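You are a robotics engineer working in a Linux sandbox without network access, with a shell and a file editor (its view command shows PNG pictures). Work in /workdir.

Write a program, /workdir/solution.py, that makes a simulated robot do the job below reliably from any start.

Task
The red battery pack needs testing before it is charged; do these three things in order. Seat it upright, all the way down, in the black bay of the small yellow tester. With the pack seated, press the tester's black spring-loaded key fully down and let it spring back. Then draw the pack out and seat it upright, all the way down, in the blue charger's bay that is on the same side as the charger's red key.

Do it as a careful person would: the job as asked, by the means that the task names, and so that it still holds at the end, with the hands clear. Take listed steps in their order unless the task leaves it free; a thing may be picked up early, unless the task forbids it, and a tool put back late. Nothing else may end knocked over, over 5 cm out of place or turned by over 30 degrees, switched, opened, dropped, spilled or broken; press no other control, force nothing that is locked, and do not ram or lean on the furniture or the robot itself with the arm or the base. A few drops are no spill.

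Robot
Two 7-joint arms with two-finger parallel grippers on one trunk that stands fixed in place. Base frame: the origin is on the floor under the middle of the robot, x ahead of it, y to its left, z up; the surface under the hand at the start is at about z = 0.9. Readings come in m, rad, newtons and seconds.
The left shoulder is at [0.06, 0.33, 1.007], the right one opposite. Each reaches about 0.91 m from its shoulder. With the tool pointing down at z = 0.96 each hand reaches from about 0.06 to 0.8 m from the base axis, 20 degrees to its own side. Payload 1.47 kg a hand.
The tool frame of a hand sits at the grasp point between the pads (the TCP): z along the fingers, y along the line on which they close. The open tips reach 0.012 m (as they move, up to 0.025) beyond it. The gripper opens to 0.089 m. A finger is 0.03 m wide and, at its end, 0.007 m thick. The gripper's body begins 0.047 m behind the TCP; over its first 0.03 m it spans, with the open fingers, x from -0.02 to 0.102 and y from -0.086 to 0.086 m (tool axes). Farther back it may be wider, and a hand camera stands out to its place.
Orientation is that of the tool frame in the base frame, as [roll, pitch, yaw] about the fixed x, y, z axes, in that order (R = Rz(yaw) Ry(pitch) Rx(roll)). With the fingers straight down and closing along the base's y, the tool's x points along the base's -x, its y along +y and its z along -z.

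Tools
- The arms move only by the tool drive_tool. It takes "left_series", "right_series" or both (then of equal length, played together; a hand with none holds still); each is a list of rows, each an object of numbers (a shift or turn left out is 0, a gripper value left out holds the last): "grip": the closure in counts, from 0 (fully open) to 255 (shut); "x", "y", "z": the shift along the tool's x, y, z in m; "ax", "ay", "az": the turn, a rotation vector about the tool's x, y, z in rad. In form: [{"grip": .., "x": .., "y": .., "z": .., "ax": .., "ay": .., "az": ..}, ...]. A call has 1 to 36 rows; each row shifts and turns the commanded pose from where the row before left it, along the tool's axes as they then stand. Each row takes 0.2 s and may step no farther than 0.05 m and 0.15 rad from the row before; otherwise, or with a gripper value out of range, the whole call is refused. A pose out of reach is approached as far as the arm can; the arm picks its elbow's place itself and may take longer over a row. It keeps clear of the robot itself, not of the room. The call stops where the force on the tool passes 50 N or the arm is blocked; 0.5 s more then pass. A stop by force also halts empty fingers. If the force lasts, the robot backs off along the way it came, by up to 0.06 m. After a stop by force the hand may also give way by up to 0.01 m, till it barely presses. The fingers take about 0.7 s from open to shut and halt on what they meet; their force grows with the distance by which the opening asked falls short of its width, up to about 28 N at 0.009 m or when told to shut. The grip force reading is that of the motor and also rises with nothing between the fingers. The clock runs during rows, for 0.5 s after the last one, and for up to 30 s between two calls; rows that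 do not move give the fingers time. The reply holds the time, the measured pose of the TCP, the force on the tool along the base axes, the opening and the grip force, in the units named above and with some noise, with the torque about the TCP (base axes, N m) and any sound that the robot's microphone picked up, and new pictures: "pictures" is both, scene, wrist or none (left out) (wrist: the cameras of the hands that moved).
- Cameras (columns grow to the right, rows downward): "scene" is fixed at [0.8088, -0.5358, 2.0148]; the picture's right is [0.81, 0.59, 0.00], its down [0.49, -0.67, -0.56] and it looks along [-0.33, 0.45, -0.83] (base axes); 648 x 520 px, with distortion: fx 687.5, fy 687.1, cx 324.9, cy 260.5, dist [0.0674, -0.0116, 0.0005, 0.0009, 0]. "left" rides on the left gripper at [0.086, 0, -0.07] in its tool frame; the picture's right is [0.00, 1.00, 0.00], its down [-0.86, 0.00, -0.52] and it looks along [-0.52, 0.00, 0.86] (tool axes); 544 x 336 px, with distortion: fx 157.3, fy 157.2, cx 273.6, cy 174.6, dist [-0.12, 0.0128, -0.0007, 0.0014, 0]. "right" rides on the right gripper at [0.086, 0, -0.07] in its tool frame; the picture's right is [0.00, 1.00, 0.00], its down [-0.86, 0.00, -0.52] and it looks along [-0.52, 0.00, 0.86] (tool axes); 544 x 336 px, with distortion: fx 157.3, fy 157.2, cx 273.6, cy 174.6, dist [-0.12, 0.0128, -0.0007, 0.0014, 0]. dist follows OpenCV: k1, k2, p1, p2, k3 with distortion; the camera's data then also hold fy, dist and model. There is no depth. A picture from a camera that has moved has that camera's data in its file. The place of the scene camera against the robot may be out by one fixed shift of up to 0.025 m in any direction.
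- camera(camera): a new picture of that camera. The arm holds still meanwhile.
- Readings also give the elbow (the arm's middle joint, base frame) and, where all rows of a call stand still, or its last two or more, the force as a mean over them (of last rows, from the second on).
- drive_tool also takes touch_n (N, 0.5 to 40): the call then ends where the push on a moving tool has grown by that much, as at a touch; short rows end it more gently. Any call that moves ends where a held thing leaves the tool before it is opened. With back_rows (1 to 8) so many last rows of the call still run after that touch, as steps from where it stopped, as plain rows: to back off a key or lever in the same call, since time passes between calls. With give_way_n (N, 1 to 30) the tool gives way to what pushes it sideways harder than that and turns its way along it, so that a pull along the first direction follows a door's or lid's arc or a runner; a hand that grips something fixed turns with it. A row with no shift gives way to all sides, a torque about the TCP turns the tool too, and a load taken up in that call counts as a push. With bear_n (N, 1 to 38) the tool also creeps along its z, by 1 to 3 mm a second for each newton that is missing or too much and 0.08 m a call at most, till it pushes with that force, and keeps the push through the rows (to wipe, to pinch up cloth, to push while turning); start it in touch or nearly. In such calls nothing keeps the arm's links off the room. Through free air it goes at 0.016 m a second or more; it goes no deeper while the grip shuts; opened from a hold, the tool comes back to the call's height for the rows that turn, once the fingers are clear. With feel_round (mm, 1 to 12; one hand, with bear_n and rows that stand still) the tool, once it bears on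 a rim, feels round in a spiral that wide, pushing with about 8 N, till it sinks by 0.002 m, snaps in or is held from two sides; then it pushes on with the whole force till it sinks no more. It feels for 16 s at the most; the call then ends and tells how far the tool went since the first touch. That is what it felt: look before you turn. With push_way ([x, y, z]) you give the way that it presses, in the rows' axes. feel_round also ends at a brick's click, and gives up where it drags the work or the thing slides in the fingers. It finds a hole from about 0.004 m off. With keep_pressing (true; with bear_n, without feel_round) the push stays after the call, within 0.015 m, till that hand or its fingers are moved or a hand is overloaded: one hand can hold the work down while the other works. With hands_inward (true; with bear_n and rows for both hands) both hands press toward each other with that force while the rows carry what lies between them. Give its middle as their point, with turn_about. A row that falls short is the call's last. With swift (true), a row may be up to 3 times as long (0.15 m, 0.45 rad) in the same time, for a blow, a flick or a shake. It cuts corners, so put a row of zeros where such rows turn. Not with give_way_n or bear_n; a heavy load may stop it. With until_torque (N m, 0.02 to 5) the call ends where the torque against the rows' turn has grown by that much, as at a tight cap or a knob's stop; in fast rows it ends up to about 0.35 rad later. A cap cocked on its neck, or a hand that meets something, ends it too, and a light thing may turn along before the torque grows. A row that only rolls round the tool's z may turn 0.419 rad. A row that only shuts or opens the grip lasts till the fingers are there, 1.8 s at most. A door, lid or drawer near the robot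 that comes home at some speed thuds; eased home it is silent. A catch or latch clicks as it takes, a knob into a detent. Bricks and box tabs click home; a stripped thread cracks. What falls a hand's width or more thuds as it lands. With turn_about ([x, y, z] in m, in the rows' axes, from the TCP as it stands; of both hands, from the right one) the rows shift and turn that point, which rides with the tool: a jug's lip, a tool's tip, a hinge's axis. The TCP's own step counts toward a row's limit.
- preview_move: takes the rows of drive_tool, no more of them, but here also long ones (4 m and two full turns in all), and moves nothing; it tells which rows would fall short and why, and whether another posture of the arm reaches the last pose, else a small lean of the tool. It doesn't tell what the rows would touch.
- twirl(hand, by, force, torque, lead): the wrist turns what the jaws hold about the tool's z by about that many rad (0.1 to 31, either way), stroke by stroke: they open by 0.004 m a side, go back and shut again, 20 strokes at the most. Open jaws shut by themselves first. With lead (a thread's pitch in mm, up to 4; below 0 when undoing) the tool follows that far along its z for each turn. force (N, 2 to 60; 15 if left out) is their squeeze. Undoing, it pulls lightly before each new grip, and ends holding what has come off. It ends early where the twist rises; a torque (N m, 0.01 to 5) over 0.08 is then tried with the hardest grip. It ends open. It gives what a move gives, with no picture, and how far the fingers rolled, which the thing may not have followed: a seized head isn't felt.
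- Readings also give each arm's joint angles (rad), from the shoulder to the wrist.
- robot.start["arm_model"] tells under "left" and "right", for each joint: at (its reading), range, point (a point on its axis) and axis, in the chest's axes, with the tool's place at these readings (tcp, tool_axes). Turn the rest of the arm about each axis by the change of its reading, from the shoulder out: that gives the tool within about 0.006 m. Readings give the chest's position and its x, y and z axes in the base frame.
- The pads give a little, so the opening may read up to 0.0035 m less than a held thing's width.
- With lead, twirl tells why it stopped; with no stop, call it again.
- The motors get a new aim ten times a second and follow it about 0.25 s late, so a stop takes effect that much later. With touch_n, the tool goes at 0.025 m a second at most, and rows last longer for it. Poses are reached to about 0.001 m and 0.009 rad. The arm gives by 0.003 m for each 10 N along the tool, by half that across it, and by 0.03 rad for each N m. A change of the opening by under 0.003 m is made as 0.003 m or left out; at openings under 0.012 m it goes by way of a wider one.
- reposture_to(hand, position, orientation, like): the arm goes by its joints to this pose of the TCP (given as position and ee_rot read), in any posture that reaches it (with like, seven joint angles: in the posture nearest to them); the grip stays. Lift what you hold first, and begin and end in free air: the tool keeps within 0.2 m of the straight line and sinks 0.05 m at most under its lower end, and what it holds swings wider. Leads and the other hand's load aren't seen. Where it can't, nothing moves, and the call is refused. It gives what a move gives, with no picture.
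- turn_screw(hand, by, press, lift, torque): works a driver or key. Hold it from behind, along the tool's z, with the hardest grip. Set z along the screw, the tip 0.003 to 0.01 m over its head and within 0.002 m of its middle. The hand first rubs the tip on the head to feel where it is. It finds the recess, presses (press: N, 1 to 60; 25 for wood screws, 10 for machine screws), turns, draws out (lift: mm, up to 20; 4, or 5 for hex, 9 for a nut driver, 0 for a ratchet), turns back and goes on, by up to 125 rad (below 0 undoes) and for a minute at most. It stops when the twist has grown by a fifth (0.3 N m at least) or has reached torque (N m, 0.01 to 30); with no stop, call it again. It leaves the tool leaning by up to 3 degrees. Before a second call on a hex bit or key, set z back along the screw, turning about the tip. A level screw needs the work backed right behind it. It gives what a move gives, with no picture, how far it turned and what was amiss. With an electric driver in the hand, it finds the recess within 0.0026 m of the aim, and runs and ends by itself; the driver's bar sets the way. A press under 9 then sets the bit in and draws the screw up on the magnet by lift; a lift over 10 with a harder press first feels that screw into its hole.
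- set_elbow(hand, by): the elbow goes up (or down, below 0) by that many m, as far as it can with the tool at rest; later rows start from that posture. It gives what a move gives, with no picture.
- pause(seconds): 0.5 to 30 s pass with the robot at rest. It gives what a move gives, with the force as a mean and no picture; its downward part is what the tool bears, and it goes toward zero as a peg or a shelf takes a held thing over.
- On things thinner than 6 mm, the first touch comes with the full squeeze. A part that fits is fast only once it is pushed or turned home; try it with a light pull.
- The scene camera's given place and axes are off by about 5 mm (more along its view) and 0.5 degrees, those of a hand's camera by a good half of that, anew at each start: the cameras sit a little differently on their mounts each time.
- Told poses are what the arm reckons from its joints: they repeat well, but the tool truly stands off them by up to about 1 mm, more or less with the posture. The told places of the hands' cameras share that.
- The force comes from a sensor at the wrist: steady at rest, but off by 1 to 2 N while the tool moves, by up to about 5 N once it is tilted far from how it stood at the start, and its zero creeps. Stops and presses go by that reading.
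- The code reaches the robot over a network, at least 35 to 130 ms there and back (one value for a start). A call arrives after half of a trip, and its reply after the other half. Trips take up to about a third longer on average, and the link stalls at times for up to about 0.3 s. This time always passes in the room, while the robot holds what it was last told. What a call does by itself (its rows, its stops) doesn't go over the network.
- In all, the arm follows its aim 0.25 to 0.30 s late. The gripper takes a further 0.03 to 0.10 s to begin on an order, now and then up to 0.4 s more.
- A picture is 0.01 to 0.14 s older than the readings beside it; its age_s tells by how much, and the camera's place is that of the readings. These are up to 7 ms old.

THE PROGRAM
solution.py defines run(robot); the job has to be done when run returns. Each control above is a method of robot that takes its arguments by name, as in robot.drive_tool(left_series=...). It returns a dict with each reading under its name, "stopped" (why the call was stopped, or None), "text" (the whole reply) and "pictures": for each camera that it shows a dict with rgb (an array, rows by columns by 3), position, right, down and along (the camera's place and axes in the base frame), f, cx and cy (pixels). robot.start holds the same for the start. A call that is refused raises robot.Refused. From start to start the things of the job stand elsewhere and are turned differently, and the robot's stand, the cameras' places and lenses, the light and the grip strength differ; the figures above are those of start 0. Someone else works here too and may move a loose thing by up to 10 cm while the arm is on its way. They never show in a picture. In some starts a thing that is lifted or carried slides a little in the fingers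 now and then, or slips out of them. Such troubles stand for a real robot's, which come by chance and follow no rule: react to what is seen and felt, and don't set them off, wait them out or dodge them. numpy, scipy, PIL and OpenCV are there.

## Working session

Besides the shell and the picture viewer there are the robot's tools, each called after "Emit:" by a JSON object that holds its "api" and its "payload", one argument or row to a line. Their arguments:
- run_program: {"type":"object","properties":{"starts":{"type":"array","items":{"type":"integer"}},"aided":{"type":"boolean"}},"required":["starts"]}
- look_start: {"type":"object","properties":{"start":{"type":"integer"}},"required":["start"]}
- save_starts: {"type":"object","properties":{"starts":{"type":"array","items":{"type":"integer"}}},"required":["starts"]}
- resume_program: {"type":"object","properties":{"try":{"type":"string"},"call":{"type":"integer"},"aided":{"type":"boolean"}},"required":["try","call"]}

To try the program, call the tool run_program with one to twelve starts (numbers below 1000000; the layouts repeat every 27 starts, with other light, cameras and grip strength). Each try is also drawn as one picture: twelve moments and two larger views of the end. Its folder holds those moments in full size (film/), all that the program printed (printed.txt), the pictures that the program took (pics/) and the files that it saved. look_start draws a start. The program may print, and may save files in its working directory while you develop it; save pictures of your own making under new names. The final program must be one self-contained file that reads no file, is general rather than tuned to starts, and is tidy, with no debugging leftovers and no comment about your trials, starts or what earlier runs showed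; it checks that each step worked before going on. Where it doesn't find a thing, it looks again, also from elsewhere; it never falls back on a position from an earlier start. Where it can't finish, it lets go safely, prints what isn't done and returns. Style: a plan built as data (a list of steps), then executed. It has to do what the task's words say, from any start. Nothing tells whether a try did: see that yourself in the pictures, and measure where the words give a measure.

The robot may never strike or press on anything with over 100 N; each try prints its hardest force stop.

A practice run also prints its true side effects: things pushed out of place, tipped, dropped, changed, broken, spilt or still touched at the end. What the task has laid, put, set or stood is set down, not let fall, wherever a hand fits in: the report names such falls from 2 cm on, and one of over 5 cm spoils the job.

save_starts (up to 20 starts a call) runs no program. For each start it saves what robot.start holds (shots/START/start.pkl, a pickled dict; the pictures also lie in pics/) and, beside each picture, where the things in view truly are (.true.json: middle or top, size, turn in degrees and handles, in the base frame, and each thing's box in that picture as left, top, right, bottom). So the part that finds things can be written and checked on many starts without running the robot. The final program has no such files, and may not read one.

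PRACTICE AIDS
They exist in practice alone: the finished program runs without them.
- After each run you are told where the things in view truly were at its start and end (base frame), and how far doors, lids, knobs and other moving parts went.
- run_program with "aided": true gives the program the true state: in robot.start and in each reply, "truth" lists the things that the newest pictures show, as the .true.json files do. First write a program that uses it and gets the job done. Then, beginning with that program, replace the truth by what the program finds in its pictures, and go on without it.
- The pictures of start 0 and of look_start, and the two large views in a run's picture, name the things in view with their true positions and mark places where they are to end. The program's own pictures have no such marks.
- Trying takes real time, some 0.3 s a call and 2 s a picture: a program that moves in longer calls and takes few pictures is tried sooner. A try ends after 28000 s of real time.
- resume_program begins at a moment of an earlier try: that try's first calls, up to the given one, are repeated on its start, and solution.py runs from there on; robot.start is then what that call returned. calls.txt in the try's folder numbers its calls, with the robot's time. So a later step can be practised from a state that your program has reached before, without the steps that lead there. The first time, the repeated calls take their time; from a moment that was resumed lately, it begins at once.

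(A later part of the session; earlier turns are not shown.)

Emit:
{"api": "run_program", "payload": {
  "starts": [1012,1013,1014,1015,1016,1017,1018,1019,1021,1022]
}}

```text
start 1012: the program ran to its end; ended at 146 s after 103 calls; force stops 0; side effects: none; picture: runs/023_start1012/film.png
truly, at the start (base frame, m): battery pack middle [0.431, 0.064, 0.932], turned 16.0 degrees; tester bay top [0.629, 0.062, 0.937], turned -90.0 degrees; test key middle [0.597, 0.028, 0.935], slid to -0.0 (shut 0.0, open 0.002); charger right bay top [0.778, 0.029, 0.947], turned -90.0 degrees; battery pack middle [0.45, -0.17, 0.932], turned -90.0 degrees; knurled shaft cap middle [0.545, -0.135, 0.942], turned -90.0 degrees; knurled shaft cap middle [0.565, -0.075, 0.942], turned -90.0 degrees; brushless motor middle [0.545, -0.135, 0.922], turned -90.0 degrees; brushless motor middle [0.565, -0.075, 0.922], turned -90.0 degrees; insulating tape middle [0.525, 0.05, 0.909], turned -90.0 degrees; nut middle [0.655, -0.145, 0.907], turned -56.0 degrees; nut middle [0.655, -0.085, 0.907], turned -90.0 degrees; battery tester middle [0.615, 0.05, 0.929], turned -90.0 degrees; soldering iron cord middle [0.596, 0.211, 0.906]; nut middle [0.667, -0.115, 0.907], turned -73.0 degrees; nut middle [0.667, -0.175, 0.907], turned -39.0 degrees
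truly, at the end (base frame, m): battery pack middle [0.777, 0.029, 0.979], turned -90.0 degrees; tester bay top [0.629, 0.062, 0.937], turned -90.0 degrees; test key middle [0.597, 0.028, 0.935], slid to -0.0 (shut 0.0, open 0.002); charger right bay top [0.778, 0.029, 0.947], turned -90.0 degrees; insulating tape middle [0.525, 0.05, 0.909], turned -90.0 degrees; soldering iron cord middle [0.596, 0.211, 0.906]; battery tester middle [0.615, 0.05, 0.929], turned -90.0 degrees; knurled shaft cap middle [0.565, -0.075, 0.942], turned -90.0 degrees; brushless motor middle [0.565, -0.075, 0.922], turned -90.0 degrees; nail brush middle [0.525, 0.42, 0.917], turned -86.0 degrees; circuit board middle [0.62, 0.365, 0.905], turned -96.0 degrees; knurled shaft cap middle [0.545, -0.135, 0.942], turned -90.0 degrees; soldering iron middle [0.756, 0.285, 0.936], turned -90.0 degrees; brushless motor middle [0.545, -0.135, 0.922], turned -90.0 degrees; nut middle [0.655, -0.085, 0.907], turned -90.0 degrees; battery charger middle [0.77, 0.055, 0.934], turned -90.0 degrees
truly, parts that move: test key slides from 0 (shut) to 2 (open) mm: -0 at the start, -0 to 2 on the way, -0 at the end; temperature dial turns from 0 (shut) to 270 (open) degrees: 90 at the start, 90 to 90 on the way, 90 at the end; soldering station power key slides from 0 (shut) to 2 (open) mm: -0 at the start, -0 to -0 on the way, -0 at the end; charger power key slides from 0 (shut) to 2 (open) mm: -0 at the start, -0 to -0 on the way, -0 at the end
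Done: the pack is tested and seated in the charger.

start 1013: the program ran to its end; ended at 173 s after 114 calls; force stops 0; side effects: none; picture: runs/023_start1013/film.png
truly, at the start (base frame, m): battery pack middle [0.23, -0.132, 0.932], turned -152.0 degrees; tester bay top [0.629, 0.012, 0.937], turned -90.0 degrees; test key middle [0.597, -0.022, 0.935], slid to -0.0 (shut 0.0, open 0.002); charger right bay top [0.778, -0.021, 0.947], turned -90.0 degrees; insulating tape middle [0.525, 0.0, 0.909], turned -90.0 degrees; battery pack middle [0.45, -0.22, 0.932], turned -90.0 degrees; soldering iron cord middle [0.596, 0.161, 0.906]; battery tester middle [0.615, 0.0, 0.929], turned -90.0 degrees; knurled shaft cap middle [0.545, -0.185, 0.942], turned -90.0 degrees; knurled shaft cap middle [0.565, -0.125, 0.942], turned -90.0 degrees; nail brush middle [0.525, 0.37, 0.917], turned -86.0 degrees; brushless motor middle [0.545, -0.185, 0.922], turned -90.0 degrees; brushless motor middle [0.565, -0.125, 0.922], turned -90.0 degrees; circuit board middle [0.62, 0.315, 0.905], turned -96.0 degrees; temperature dial middle [0.729, 0.152, 0.929], turned to 90.0 degrees (shut 0.0, open 270.0); soldering iron middle [0.756, 0.235, 0.936], turned -90.0 degrees
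truly, at the end (base frame, m): battery pack middle [0.778, -0.021, 0.979], turned -90.0 degrees; tester bay top [0.629, 0.012, 0.937], turned -90.0 degrees; test key middle [0.597, -0.022, 0.935], slid to -0.0 (shut 0.0, open 0.002); charger right bay top [0.778, -0.021, 0.947], turned -90.0 degrees; knurled shaft cap middle [0.545, -0.185, 0.942], turned -90.0 degrees; knurled shaft cap middle [0.565, -0.125, 0.942], turned -90.0 degrees; battery pack middle [0.45, -0.22, 0.932], turned -90.0 degrees; brushless motor middle [0.545, -0.185, 0.922], turned -90.0 degrees; brushless motor middle [0.565, -0.125, 0.922], turned -90.0 degrees; insulating tape middle [0.525, 0.0, 0.909], turned -90.0 degrees; nut middle [0.655, -0.135, 0.907], turned -90.0 degrees; nut middle [0.655, -0.195, 0.907], turned -56.0 degrees; nut middle [0.667, -0.165, 0.907], turned -73.0 degrees; battery tester middle [0.615, 0.0, 0.929], turned -90.0 degrees; nut middle [0.667, -0.225, 0.907], turned -39.0 degrees; hex key middle [0.72, -0.17, 0.905], turned -80.0 degrees
truly, parts that move: test key slides from 0 (shut) to 2 (open) mm: -0 at the start, -0 to 2 on the way, -0 at the end; temperature dial turns from 0 (shut) to 270 (open) degrees: 90 at the start, 90 to 90 on the way, 90 at the end; charger power key slides from 0 (shut) to 2 (open) mm: -0 at the start, -0 to -0 on the way, -0 at the end; soldering station power key slides from 0 (shut) to 2 (open) mm: -0 at the start, -0 to -0 on the way, -0 at the end
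Done: the pack is tested and seated in the charger.

start 1014: the program ran to its end; ended at 276 s after 208 calls; force stops 0; side effects: none; picture: runs/023_start1014/film.png
truly, at the start (base frame, m): battery pack middle [0.348, -0.148, 0.932], turned -115.0 degrees; tester bay top [0.679, 0.062, 0.937], turned -90.0 degrees; test key middle [0.647, 0.028, 0.935], slid to -0.0 (shut 0.0, open 0.002); charger right bay top [0.828, 0.029, 0.947], turned -90.0 degrees; battery pack middle [0.5, -0.17, 0.932], turned -90.0 degrees; knurled shaft cap middle [0.595, -0.135, 0.942], turned -90.0 degrees; brushless motor middle [0.595, -0.135, 0.922], turned -90.0 degrees; knurled shaft cap middle [0.615, -0.075, 0.942], turned -90.0 degrees; brushless motor middle [0.615, -0.075, 0.922], turned -90.0 degrees; insulating tape middle [0.575, 0.05, 0.909], turned -90.0 degrees; nut middle [0.705, -0.145, 0.907], turned -56.0 degrees; nut middle [0.705, -0.085, 0.907], turned -90.0 degrees; battery tester middle [0.665, 0.05, 0.929], turned -90.0 degrees; nut middle [0.717, -0.175, 0.907], turned -39.0 degrees; nut middle [0.717, -0.115, 0.907], turned -73.0 degrees
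truly, at the end (base frame, m): battery pack middle [0.828, 0.03, 0.979], turned -91.0 degrees; tester bay top [0.679, 0.062, 0.937], turned -90.0 degrees; test key middle [0.647, 0.028, 0.935], slid to -0.0 (shut 0.0, open 0.002); charger right bay top [0.828, 0.029, 0.947], turned -90.0 degrees; insulating tape middle [0.575, 0.05, 0.909], turned -90.0 degrees; soldering iron cord middle [0.646, 0.211, 0.906]; battery tester middle [0.665, 0.05, 0.929], turned -90.0 degrees; knurled shaft cap middle [0.615, -0.075, 0.942], turned -90.0 degrees; brushless motor middle [0.615, -0.075, 0.922], turned -90.0 degrees; nail brush middle [0.575, 0.42, 0.917], turned -86.0 degrees; knurled shaft cap middle [0.595, -0.135, 0.942], turned -90.0 degrees; temperature dial middle [0.779, 0.202, 0.929], turned to 90.0 degrees (shut 0.0, open 270.0); circuit board middle [0.67, 0.365, 0.905], turned -96.0 degrees; brushless motor middle [0.595, -0.135, 0.922], turned -90.0 degrees; battery pack middle [0.5, -0.17, 0.932], turned -90.0 degrees; foam wrist rest middle [0.594, -0.496, 0.913]
truly, parts that move: test key slides from 0 (shut) to 2 (open) mm: -0 at the start, -0 to 2 on the way, -0 at the end; temperature dial turns from 0 (shut) to 270 (open) degrees: 90 at the start, 90 to 90 on the way, 90 at the end; charger power key slides from 0 (shut) to 2 (open) mm: -0 at the start, -0 to -0 on the way, -0 at the end; soldering station power key slides from 0 (shut) to 2 (open) mm: -0 at the start, -0 to -0 on the way, -0 at the end
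Setback (seat the pack in the tester): stopped in row 6 (right hand): the held thing left the tool; the commanded pose is now the measured one
Setback (seat the pack in the tester): stopped in row 6 (right hand): the held thing left the tool; the commanded pose is now the measured one
Done: the pack is tested and seated in the charger.

start 1015: the program ran to its end; ended at 148 s after 105 calls; force stops 0; side effects: none; picture: runs/023_start1015/film.png
truly, at the start (base frame, m): battery pack middle [0.317, 0.001, 0.932], turned 136.0 degrees; tester bay top [0.629, 0.112, 0.937], turned -90.0 degrees; test key middle [0.597, 0.078, 0.935], slid to -0.0 (shut 0.0, open 0.002); charger right bay top [0.778, 0.079, 0.947], turned -90.0 degrees; battery pack middle [0.45, -0.12, 0.932], turned -90.0 degrees; knurled shaft cap middle [0.545, -0.085, 0.942], turned -90.0 degrees; knurled shaft cap middle [0.565, -0.025, 0.942], turned -90.0 degrees; brushless motor middle [0.545, -0.085, 0.922], turned -90.0 degrees; brushless motor middle [0.565, -0.025, 0.922], turned -90.0 degrees; insulating tape middle [0.525, 0.1, 0.909], turned -90.0 degrees; soldering iron cord middle [0.596, 0.261, 0.906]; nut middle [0.655, -0.095, 0.907], turned -56.0 degrees; battery tester middle [0.615, 0.1, 0.929], turned -90.0 degrees; nut middle [0.655, -0.035, 0.907], turned -90.0 degrees; nut middle [0.667, -0.125, 0.907], turned -39.0 degrees; nut middle [0.667, -0.065, 0.907], turned -73.0 degrees
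truly, at the end (base frame, m): battery pack middle [0.778, 0.079, 0.979], turned -91.0 degrees; tester bay top [0.629, 0.112, 0.937], turned -90.0 degrees; test key middle [0.597, 0.078, 0.935], slid to -0.0 (shut 0.0, open 0.002); charger right bay top [0.778, 0.079, 0.947], turned -90.0 degrees; insulating tape middle [0.525, 0.1, 0.909], turned -90.0 degrees; battery tester middle [0.615, 0.1, 0.929], turned -90.0 degrees; knurled shaft cap middle [0.565, -0.025, 0.942], turned -90.0 degrees; soldering iron cord middle [0.596, 0.261, 0.906]; brushless motor middle [0.565, -0.025, 0.922], turned -90.0 degrees; knurled shaft cap middle [0.545, -0.085, 0.942], turned -90.0 degrees; brushless motor middle [0.545, -0.085, 0.922], turned -90.0 degrees; battery pack middle [0.45, -0.12, 0.932], turned -90.0 degrees; nut middle [0.655, -0.035, 0.907], turned -90.0 degrees; battery charger middle [0.77, 0.105, 0.934], turned -90.0 degrees; nut middle [0.667, -0.065, 0.907], turned -73.0 degrees; foam wrist rest middle [0.544, -0.446, 0.913]
truly, parts that move: test key slides from 0 (shut) to 2 (open) mm: -0 at the start, -0 to 2 on the way, -0 at the end; soldering station power key slides from 0 (shut) to 2 (open) mm: -0 at the start, -0 to -0 on the way, -0 at the end; temperature dial turns from 0 (shut) to 270 (open) degrees: 90 at the start, 90 to 90 on the way, 90 at the end; charger power key slides from 0 (shut) to 2 (open) mm: -0 at the start, -0 to -0 on the way, -0 at the end
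Done: the pack is tested and seated in the charger.

start 1016: the program ran to its end; ended at 153 s after 103 calls; force stops 0; side effects: none; picture: runs/023_start1016/film.png
truly, at the start (base frame, m): battery pack middle [0.379, -0.266, 0.932], turned 165.0 degrees; tester bay top [0.579, 0.062, 0.937], turned -90.0 degrees; test key middle [0.547, 0.028, 0.935], slid to -0.0 (shut 0.0, open 0.002); charger right bay top [0.728, 0.029, 0.947], turned -90.0 degrees; battery pack middle [0.4, -0.17, 0.932], turned -90.0 degrees; knurled shaft cap middle [0.495, -0.135, 0.942], turned -90.0 degrees; brushless motor middle [0.495, -0.135, 0.922], turned -90.0 degrees; knurled shaft cap middle [0.515, -0.075, 0.942], turned -90.0 degrees; brushless motor middle [0.515, -0.075, 0.922], turned -90.0 degrees; insulating tape middle [0.475, 0.05, 0.909], turned -90.0 degrees; soldering iron cord middle [0.546, 0.211, 0.906]; nut middle [0.605, -0.145, 0.907], turned -56.0 degrees; nut middle [0.617, -0.175, 0.907], turned -39.0 degrees; battery tester middle [0.565, 0.05, 0.929], turned -90.0 degrees; nut middle [0.605, -0.085, 0.907], turned -90.0 degrees; nut middle [0.617, -0.115, 0.907], turned -73.0 degrees
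truly, at the end (base frame, m): battery pack middle [0.728, 0.029, 0.979], turned -89.0 degrees; tester bay top [0.579, 0.062, 0.937], turned -90.0 degrees; test key middle [0.547, 0.028, 0.935], slid to -0.0 (shut 0.0, open 0.002); charger right bay top [0.728, 0.029, 0.947], turned -90.0 degrees; soldering iron cord middle [0.546, 0.211, 0.906]; insulating tape middle [0.475, 0.05, 0.909], turned -90.0 degrees; battery tester middle [0.565, 0.05, 0.929], turned -90.0 degrees; soldering station power key middle [0.688, 0.16, 0.941], slid to -0.0 (shut 0.0, open 0.002); temperature dial middle [0.679, 0.202, 0.929], turned to 90.0 degrees (shut 0.0, open 270.0); knurled shaft cap middle [0.515, -0.075, 0.942], turned -90.0 degrees; brushless motor middle [0.515, -0.075, 0.922], turned -90.0 degrees; soldering iron middle [0.706, 0.285, 0.936], turned -90.0 degrees; charger power key middle [0.678, 0.021, 0.921], slid to -0.0 (shut 0.0, open 0.002); circuit board middle [0.57, 0.365, 0.905], turned -96.0 degrees; soldering station middle [0.75, 0.18, 0.943], turned -90.0 degrees; battery charger middle [0.72, 0.055, 0.934], turned -90.0 degrees
truly, parts that move: test key slides from 0 (shut) to 2 (open) mm: -0 at the start, -0 to 2 on the way, -0 at the end; soldering station power key slides from 0 (shut) to 2 (open) mm: -0 at the start, -0 to -0 on the way, -0 at the end; temperature dial turns from 0 (shut) to 270 (open) degrees: 90 at the start, 90 to 90 on the way, 90 at the end; charger power key slides from 0 (shut) to 2 (open) mm: -0 at the start, -0 to -0 on the way, -0 at the end; front sensor cable third length turns from 0 (shut) to 100 (open) degrees: -0 at the start, -0 to -0 on the way, -0 at the end; red jumper wire fourth length turns from 0 (shut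) to 100 (open) degrees: 0 at the start, 0 to 0 on the way, 0 at the end; red jumper wire third length turns from 0 (shut) to 100 (open) degrees: -0.1 at the start, -0.1 to -0.1 on the way, -0.1 at the end; black jumper wire fourth length turns from 0 (shut) to 100 (open) degrees: 0 at the start, 0 to 0 on the way, 0 at the end
Done: the pack is tested and seated in the charger.

start 1017: the program ran to its end; ended at 157 s after 111 calls; force stops 0; side effects: none; picture: runs/023_start1017/film.png
truly, at the start (base frame, m): battery pack middle [0.415, -0.183, 0.932], turned -20.0 degrees; tester bay top [0.679, 0.012, 0.937], turned -90.0 degrees; test key middle [0.647, -0.022, 0.935], slid to -0.0 (shut 0.0, open 0.002); charger right bay top [0.828, -0.021, 0.947], turned -90.0 degrees; battery pack middle [0.5, -0.22, 0.932], turned -90.0 degrees; knurled shaft cap middle [0.595, -0.185, 0.942], turned -90.0 degrees; brushless motor middle [0.595, -0.185, 0.922], turned -90.0 degrees; knurled shaft cap middle [0.615, -0.125, 0.942], turned -90.0 degrees; insulating tape middle [0.575, 0.0, 0.909], turned -90.0 degrees; brushless motor middle [0.615, -0.125, 0.922], turned -90.0 degrees; soldering iron cord middle [0.646, 0.161, 0.906]; battery tester middle [0.665, 0.0, 0.929], turned -90.0 degrees
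truly, at the end (base frame, m): battery pack middle [0.828, -0.021, 0.979], turned -91.0 degrees; tester bay top [0.679, 0.012, 0.937], turned -90.0 degrees; test key middle [0.647, -0.022, 0.935], slid to -0.0 (shut 0.0, open 0.002); charger right bay top [0.828, -0.021, 0.947], turned -90.0 degrees; battery pack middle [0.5, -0.22, 0.932], turned -90.0 degrees; knurled shaft cap middle [0.595, -0.185, 0.942], turned -90.0 degrees; knurled shaft cap middle [0.615, -0.125, 0.942], turned -90.0 degrees; brushless motor middle [0.595, -0.185, 0.922], turned -90.0 degrees; brushless motor middle [0.615, -0.125, 0.922], turned -90.0 degrees; insulating tape middle [0.575, 0.0, 0.909], turned -90.0 degrees; nut middle [0.705, -0.135, 0.907], turned -90.0 degrees; battery tester middle [0.665, 0.0, 0.929], turned -90.0 degrees; nut middle [0.705, -0.195, 0.907], turned -56.0 degrees; nut middle [0.717, -0.165, 0.907], turned -73.0 degrees; nut middle [0.717, -0.225, 0.907], turned -39.0 degrees; hex key middle [0.77, -0.17, 0.905], turned -80.0 degrees
truly, parts that move: test key slides from 0 (shut) to 2 (open) mm: -0 at the start, -0 to 2 on the way, -0 at the end; charger power key slides from 0 (shut) to 2 (open) mm: -0 at the start, -0 to -0 on the way, -0 at the end; soldering station power key slides from 0 (shut) to 2 (open) mm: -0 at the start, -0 to -0 on the way, -0 at the end; temperature dial turns from 0 (shut) to 270 (open) degrees: 90 at the start, 90 to 90 on the way, 90 at the end
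Done: the pack is tested and seated in the charger.

start 1018: the program ran to its end; ended at 166 s after 108 calls; force stops 0; side effects: none; picture: runs/023_start1018/film.png
truly, at the start (base frame, m): battery pack middle [0.384, -0.218, 0.932], turned 19.0 degrees; tester bay top [0.629, 0.112, 0.937], turned -90.0 degrees; test key middle [0.597, 0.078, 0.935], slid to -0.0 (shut 0.0, open 0.002); charger right bay top [0.778, 0.079, 0.947], turned -90.0 degrees; battery pack middle [0.45, -0.12, 0.932], turned -90.0 degrees; knurled shaft cap middle [0.545, -0.085, 0.942], turned -90.0 degrees; brushless motor middle [0.545, -0.085, 0.922], turned -90.0 degrees; knurled shaft cap middle [0.565, -0.025, 0.942], turned -90.0 degrees; brushless motor middle [0.565, -0.025, 0.922], turned -90.0 degrees; insulating tape middle [0.525, 0.1, 0.909], turned -90.0 degrees; nut middle [0.655, -0.095, 0.907], turned -56.0 degrees; nut middle [0.667, -0.125, 0.907], turned -39.0 degrees
truly, at the end (base frame, m): battery pack middle [0.779, 0.079, 0.979], turned -89.0 degrees; tester bay top [0.629, 0.112, 0.937], turned -90.0 degrees; test key middle [0.597, 0.078, 0.935], slid to -0.0 (shut 0.0, open 0.002); insulating tape middle [0.525, 0.1, 0.909], turned -90.0 degrees; battery tester middle [0.615, 0.1, 0.929], turned -90.0 degrees; knurled shaft cap middle [0.565, -0.025, 0.942], turned -90.0 degrees; soldering iron cord middle [0.596, 0.261, 0.906]; brushless motor middle [0.565, -0.025, 0.922], turned -90.0 degrees; knurled shaft cap middle [0.545, -0.085, 0.942], turned -90.0 degrees; brushless motor middle [0.545, -0.085, 0.922], turned -90.0 degrees; temperature dial middle [0.729, 0.252, 0.929], turned to 90.0 degrees (shut 0.0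, open 270.0); battery pack middle [0.45, -0.12, 0.932], turned -90.0 degrees; nut middle [0.655, -0.035, 0.907], turned -90.0 degrees; battery charger middle [0.77, 0.105, 0.934], turned -90.0 degrees; nut middle [0.667, -0.065, 0.907], turned -73.0 degrees; foam wrist rest middle [0.544, -0.446, 0.913]
truly, parts that move: test key slides from 0 (shut) to 2 (open) mm: -0 at the start, -0 to 2 on the way, -0 at the end; temperature dial turns from 0 (shut) to 270 (open) degrees: 90 at the start, 90 to 90 on the way, 90 at the end; red jumper wire fourth length turns from 0 (shut) to 100 (open) degrees: 0 at the start, 0 to 0 on the way, 0 at the end; third motor phase lead third length turns from 0 (shut) to 100 (open) degrees: -0 at the start, -0 to -0 on the way, -0 at the end; black jumper wire fourth length turns from 0 (shut) to 100 (open) degrees: 0 at the start, 0 to 0 on the way, 0 at the end; front sensor cable third length turns from 0 (shut) to 100 (open) degrees: -0 at the start, -0 to -0 on the way, -0 at the end; charger power key slides from 0 (shut) to 2 (open) mm: -0 at the start, -0 to -0 on the way, -0 at the end; soldering station power key slides from 0 (shut) to 2 (open) mm: -0 at the start, -0 to -0 on the way, -0 at the end
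Done: the pack is tested and seated in the charger.

start 1019: the program ran to its end; ended at 161 s after 111 calls; force stops 0; side effects: none; picture: runs/023_start1019/film.png
truly, at the start (base frame, m): battery pack middle [0.371, -0.184, 0.932], turned 7.0 degrees; tester bay top [0.579, 0.112, 0.937], turned -90.0 degrees; test key middle [0.547, 0.078, 0.935], slid to -0.0 (shut 0.0, open 0.002); charger right bay top [0.728, 0.079, 0.947], turned -90.0 degrees; battery pack middle [0.4, -0.12, 0.932], turned -90.0 degrees; knurled shaft cap middle [0.495, -0.085, 0.942], turned -90.0 degrees; brushless motor middle [0.495, -0.085, 0.922], turned -90.0 degrees; knurled shaft cap middle [0.515, -0.025, 0.942], turned -90.0 degrees; brushless motor middle [0.515, -0.025, 0.922], turned -90.0 degrees; insulating tape middle [0.475, 0.1, 0.909], turned -90.0 degrees; nut middle [0.605, -0.095, 0.907], turned -56.0 degrees; nut middle [0.617, -0.125, 0.907], turned -39.0 degrees; nut middle [0.605, -0.035, 0.907], turned -90.0 degrees; nut middle [0.617, -0.065, 0.907], turned -73.0 degrees; soldering iron cord middle [0.546, 0.261, 0.906]; battery tester middle [0.565, 0.1, 0.929], turned -90.0 degrees
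truly, at the end (base frame, m): battery pack middle [0.728, 0.079, 0.979], turned -89.0 degrees; tester bay top [0.579, 0.112, 0.937], turned -90.0 degrees; test key middle [0.547, 0.078, 0.935], slid to -0.0 (shut 0.0, open 0.002); charger right bay top [0.728, 0.079, 0.947], turned -90.0 degrees; insulating tape middle [0.475, 0.1, 0.909], turned -90.0 degrees; battery tester middle [0.565, 0.1, 0.929], turned -90.0 degrees; soldering iron cord middle [0.546, 0.261, 0.906]; knurled shaft cap middle [0.515, -0.025, 0.942], turned -90.0 degrees; brushless motor middle [0.515, -0.025, 0.922], turned -90.0 degrees; temperature dial middle [0.679, 0.252, 0.929], turned to 90.0 degrees (shut 0.0, open 270.0); knurled shaft cap middle [0.495, -0.085, 0.942], turned -90.0 degrees; nut middle [0.605, -0.035, 0.907], turned -90.0 degrees; brushless motor middle [0.495, -0.085, 0.922], turned -90.0 degrees; battery charger middle [0.72, 0.105, 0.934], turned -90.0 degrees; foam wrist rest middle [0.494, -0.446, 0.913]; nut middle [0.617, -0.065, 0.907], turned -73.0 degrees
truly, parts that move: test key slides from 0 (shut) to 2 (open) mm: -0 at the start, -0 to 2 on the way, -0 at the end; temperature dial turns from 0 (shut) to 270 (open) degrees: 90 at the start, 90 to 90 on the way, 90 at the end; third motor phase lead third length turns from 0 (shut) to 100 (open) degrees: -0 at the start, -0 to -0 on the way, -0 at the end; first motor phase lead third length turns from 0 (shut) to 100 (open) degrees: -0 at the start, -0 to -0 on the way, -0 at the end; red jumper wire fourth length turns from 0 (shut) to 100 (open) degrees: 0 at the start, 0 to 0 on the way, 0 at the end; red jumper wire third length turns from 0 (shut) to 100 (open) degrees: -0.1 at the start, -0.1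 to -0.1 on the way, -0.1 at the end; charger power key slides from 0 (shut) to 2 (open) mm: -0 at the start, -0 to -0 on the way, -0 at the end; soldering station power key slides from 0 (shut) to 2 (open) mm: -0 at the start, -0 to -0 on the way, -0 at the end
Done: the pack is tested and seated in the charger.

start 1021: the program ran to its end; ended at 156 s after 104 calls; force stops 0; side effects: none; picture: runs/023_start1021/film.png
truly, at the start (base frame, m): battery pack middle [0.448, -0.143, 0.932], turned 112.0 degrees; tester bay top [0.679, 0.062, 0.937], turned -90.0 degrees; test key middle [0.647, 0.028, 0.935], slid to -0.0 (shut 0.0, open 0.002); charger right bay top [0.828, 0.029, 0.947], turned -90.0 degrees; battery pack middle [0.5, -0.17, 0.932], turned -90.0 degrees; insulating tape middle [0.575, 0.05, 0.909], turned -90.0 degrees; knurled shaft cap middle [0.595, -0.135, 0.942], turned -90.0 degrees; brushless motor middle [0.595, -0.135, 0.922], turned -90.0 degrees; knurled shaft cap middle [0.615, -0.075, 0.942], turned -90.0 degrees; soldering iron cord middle [0.646, 0.211, 0.906]; brushless motor middle [0.615, -0.075, 0.922], turned -90.0 degrees; battery tester middle [0.665, 0.05, 0.929], turned -90.0 degrees; nail brush middle [0.575, 0.42, 0.917], turned -86.0 degrees
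truly, at the end (base frame, m): battery pack middle [0.827, 0.03, 0.979], turned -90.0 degrees; tester bay top [0.679, 0.062, 0.937], turned -90.0 degrees; test key middle [0.647, 0.028, 0.935], slid to -0.0 (shut 0.0, open 0.002); charger right bay top [0.828, 0.029, 0.947], turned -90.0 degrees; insulating tape middle [0.575, 0.05, 0.909], turned -90.0 degrees; soldering iron cord middle [0.646, 0.211, 0.906]; battery tester middle [0.665, 0.05, 0.929], turned -90.0 degrees; knurled shaft cap middle [0.615, -0.075, 0.942], turned -90.0 degrees; brushless motor middle [0.615, -0.075, 0.922], turned -90.0 degrees; nail brush middle [0.575, 0.42, 0.917], turned -86.0 degrees; knurled shaft cap middle [0.595, -0.135, 0.942], turned -90.0 degrees; soldering station power key middle [0.788, 0.16, 0.941], slid to -0.0 (shut 0.0, open 0.002); temperature dial middle [0.779, 0.202, 0.929], turned to 90.0 degrees (shut 0.0, open 270.0); circuit board middle [0.67, 0.365, 0.905], turned -96.0 degrees; brushless motor middle [0.595, -0.135, 0.922], turned -90.0 degrees; battery pack middle [0.5, -0.17, 0.932], turned -90.0 degrees
truly, parts that move: test key slides from 0 (shut) to 2 (open) mm: -0 at the start, -0 to 2 on the way, -0 at the end; soldering station power key slides from 0 (shut) to 2 (open) mm: -0 at the start, -0 to -0 on the way, -0 at the end; temperature dial turns from 0 (shut) to 270 (open) degrees: 90 at the start, 90 to 90 on the way, 90 at the end; charger power key slides from 0 (shut) to 2 (open) mm: -0 at the start, -0 to -0 on the way, -0 at the end
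Done: the pack is tested and seated in the charger.

start 1022: the program ran to its end; ended at 155 s after 108 calls; force stops 0; side effects: none; picture: runs/023_start1022/film.png
truly, at the start (base frame, m): battery pack middle [0.318, -0.191, 0.932], turned -144.0 degrees; tester bay top [0.679, 0.062, 0.937], turned -90.0 degrees; test key middle [0.647, 0.028, 0.935], slid to -0.0 (shut 0.0, open 0.002); charger right bay top [0.828, 0.029, 0.947], turned -90.0 degrees; battery pack middle [0.5, -0.17, 0.932], turned -90.0 degrees; insulating tape middle [0.575, 0.05, 0.909], turned -90.0 degrees; knurled shaft cap middle [0.595, -0.135, 0.942], turned -90.0 degrees; soldering iron cord middle [0.646, 0.211, 0.906]; brushless motor middle [0.595, -0.135, 0.922], turned -90.0 degrees; knurled shaft cap middle [0.615, -0.075, 0.942], turned -90.0 degrees; nail brush middle [0.575, 0.42, 0.917], turned -86.0 degrees; brushless motor middle [0.615, -0.075, 0.922], turned -90.0 degrees; battery tester middle [0.665, 0.05, 0.929], turned -90.0 degrees
truly, at the end (base frame, m): battery pack middle [0.828, 0.029, 0.979], turned -89.0 degrees; tester bay top [0.679, 0.062, 0.937], turned -90.0 degrees; test key middle [0.647, 0.028, 0.935], slid to -0.0 (shut 0.0, open 0.002); charger right bay top [0.828, 0.029, 0.947], turned -90.0 degrees; insulating tape middle [0.575, 0.05, 0.909], turned -90.0 degrees; soldering iron cord middle [0.646, 0.211, 0.906]; battery tester middle [0.665, 0.05, 0.929], turned -90.0 degrees; knurled shaft cap middle [0.615, -0.075, 0.942], turned -90.0 degrees; brushless motor middle [0.615, -0.075, 0.922], turned -90.0 degrees; nail brush middle [0.575, 0.42, 0.917], turned -86.0 degrees; knurled shaft cap middle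 [0.595, -0.135, 0.942], turned -90.0 degrees; temperature dial middle [0.779, 0.202, 0.929], turned to 90.0 degrees (shut 0.0, open 270.0); circuit board middle [0.67, 0.365, 0.905], turned -96.0 degrees; brushless motor middle [0.595, -0.135, 0.922], turned -90.0 degrees; battery pack middle [0.5, -0.17, 0.932], turned -90.0 degrees; soldering iron middle [0.806, 0.285, 0.936], turned -90.0 degrees
truly, parts that move: test key slides from 0 (shut) to 2 (open) mm: -0 at the start, -0 to 2 on the way, -0 at the end; charger power key slides from 0 (shut) to 2 (open) mm: -0 at the start, -0 to -0 on the way, -0 at the end; soldering station power key slides from 0 (shut) to 2 (open) mm: -0 at the start, -0 to -0 on the way, -0 at the end; temperature dial turns from 0 (shut) to 270 (open) degrees: 90 at the start, 90 to 90 on the way, 90 at the end
Done: the pack is tested and seated in the charger.
```

View /workdir/runs/023_start1014/film.png

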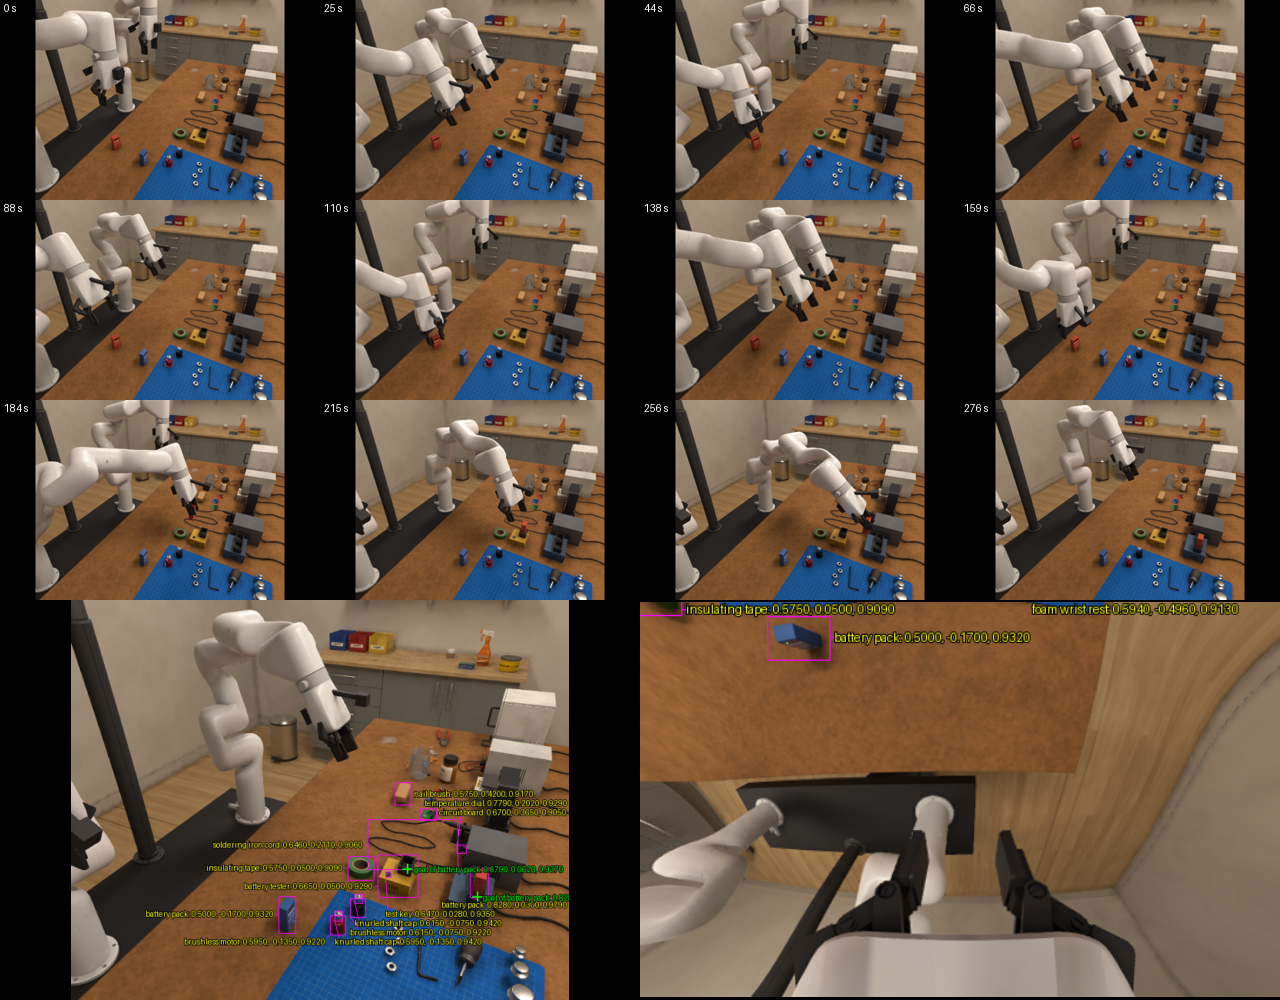

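```bash
cd /workdir; for r in runs/023*; do cmp solution.py $r/solution.py || echo DIFFERS $r; done; grep -c "_Rec\|pickle\|truth" solution.py; tail -12 solution.py
```

```text
0
                break
    return False


def run(robot):
    worker = Worker(robot)
    for index, step in enumerate(PLAN):
        if not carry_out(step, worker):
            worker.let_go()
            print("Not done: " + "; ".join(left.words for left in PLAN[index:]))
            return
    print("Done: the pack is tested and seated in the charger.")
```

Emit:
{"api": "run_program", "payload": {
  "starts": [21]
}}

```text
start 21: the simulator could not run this start; take another
```

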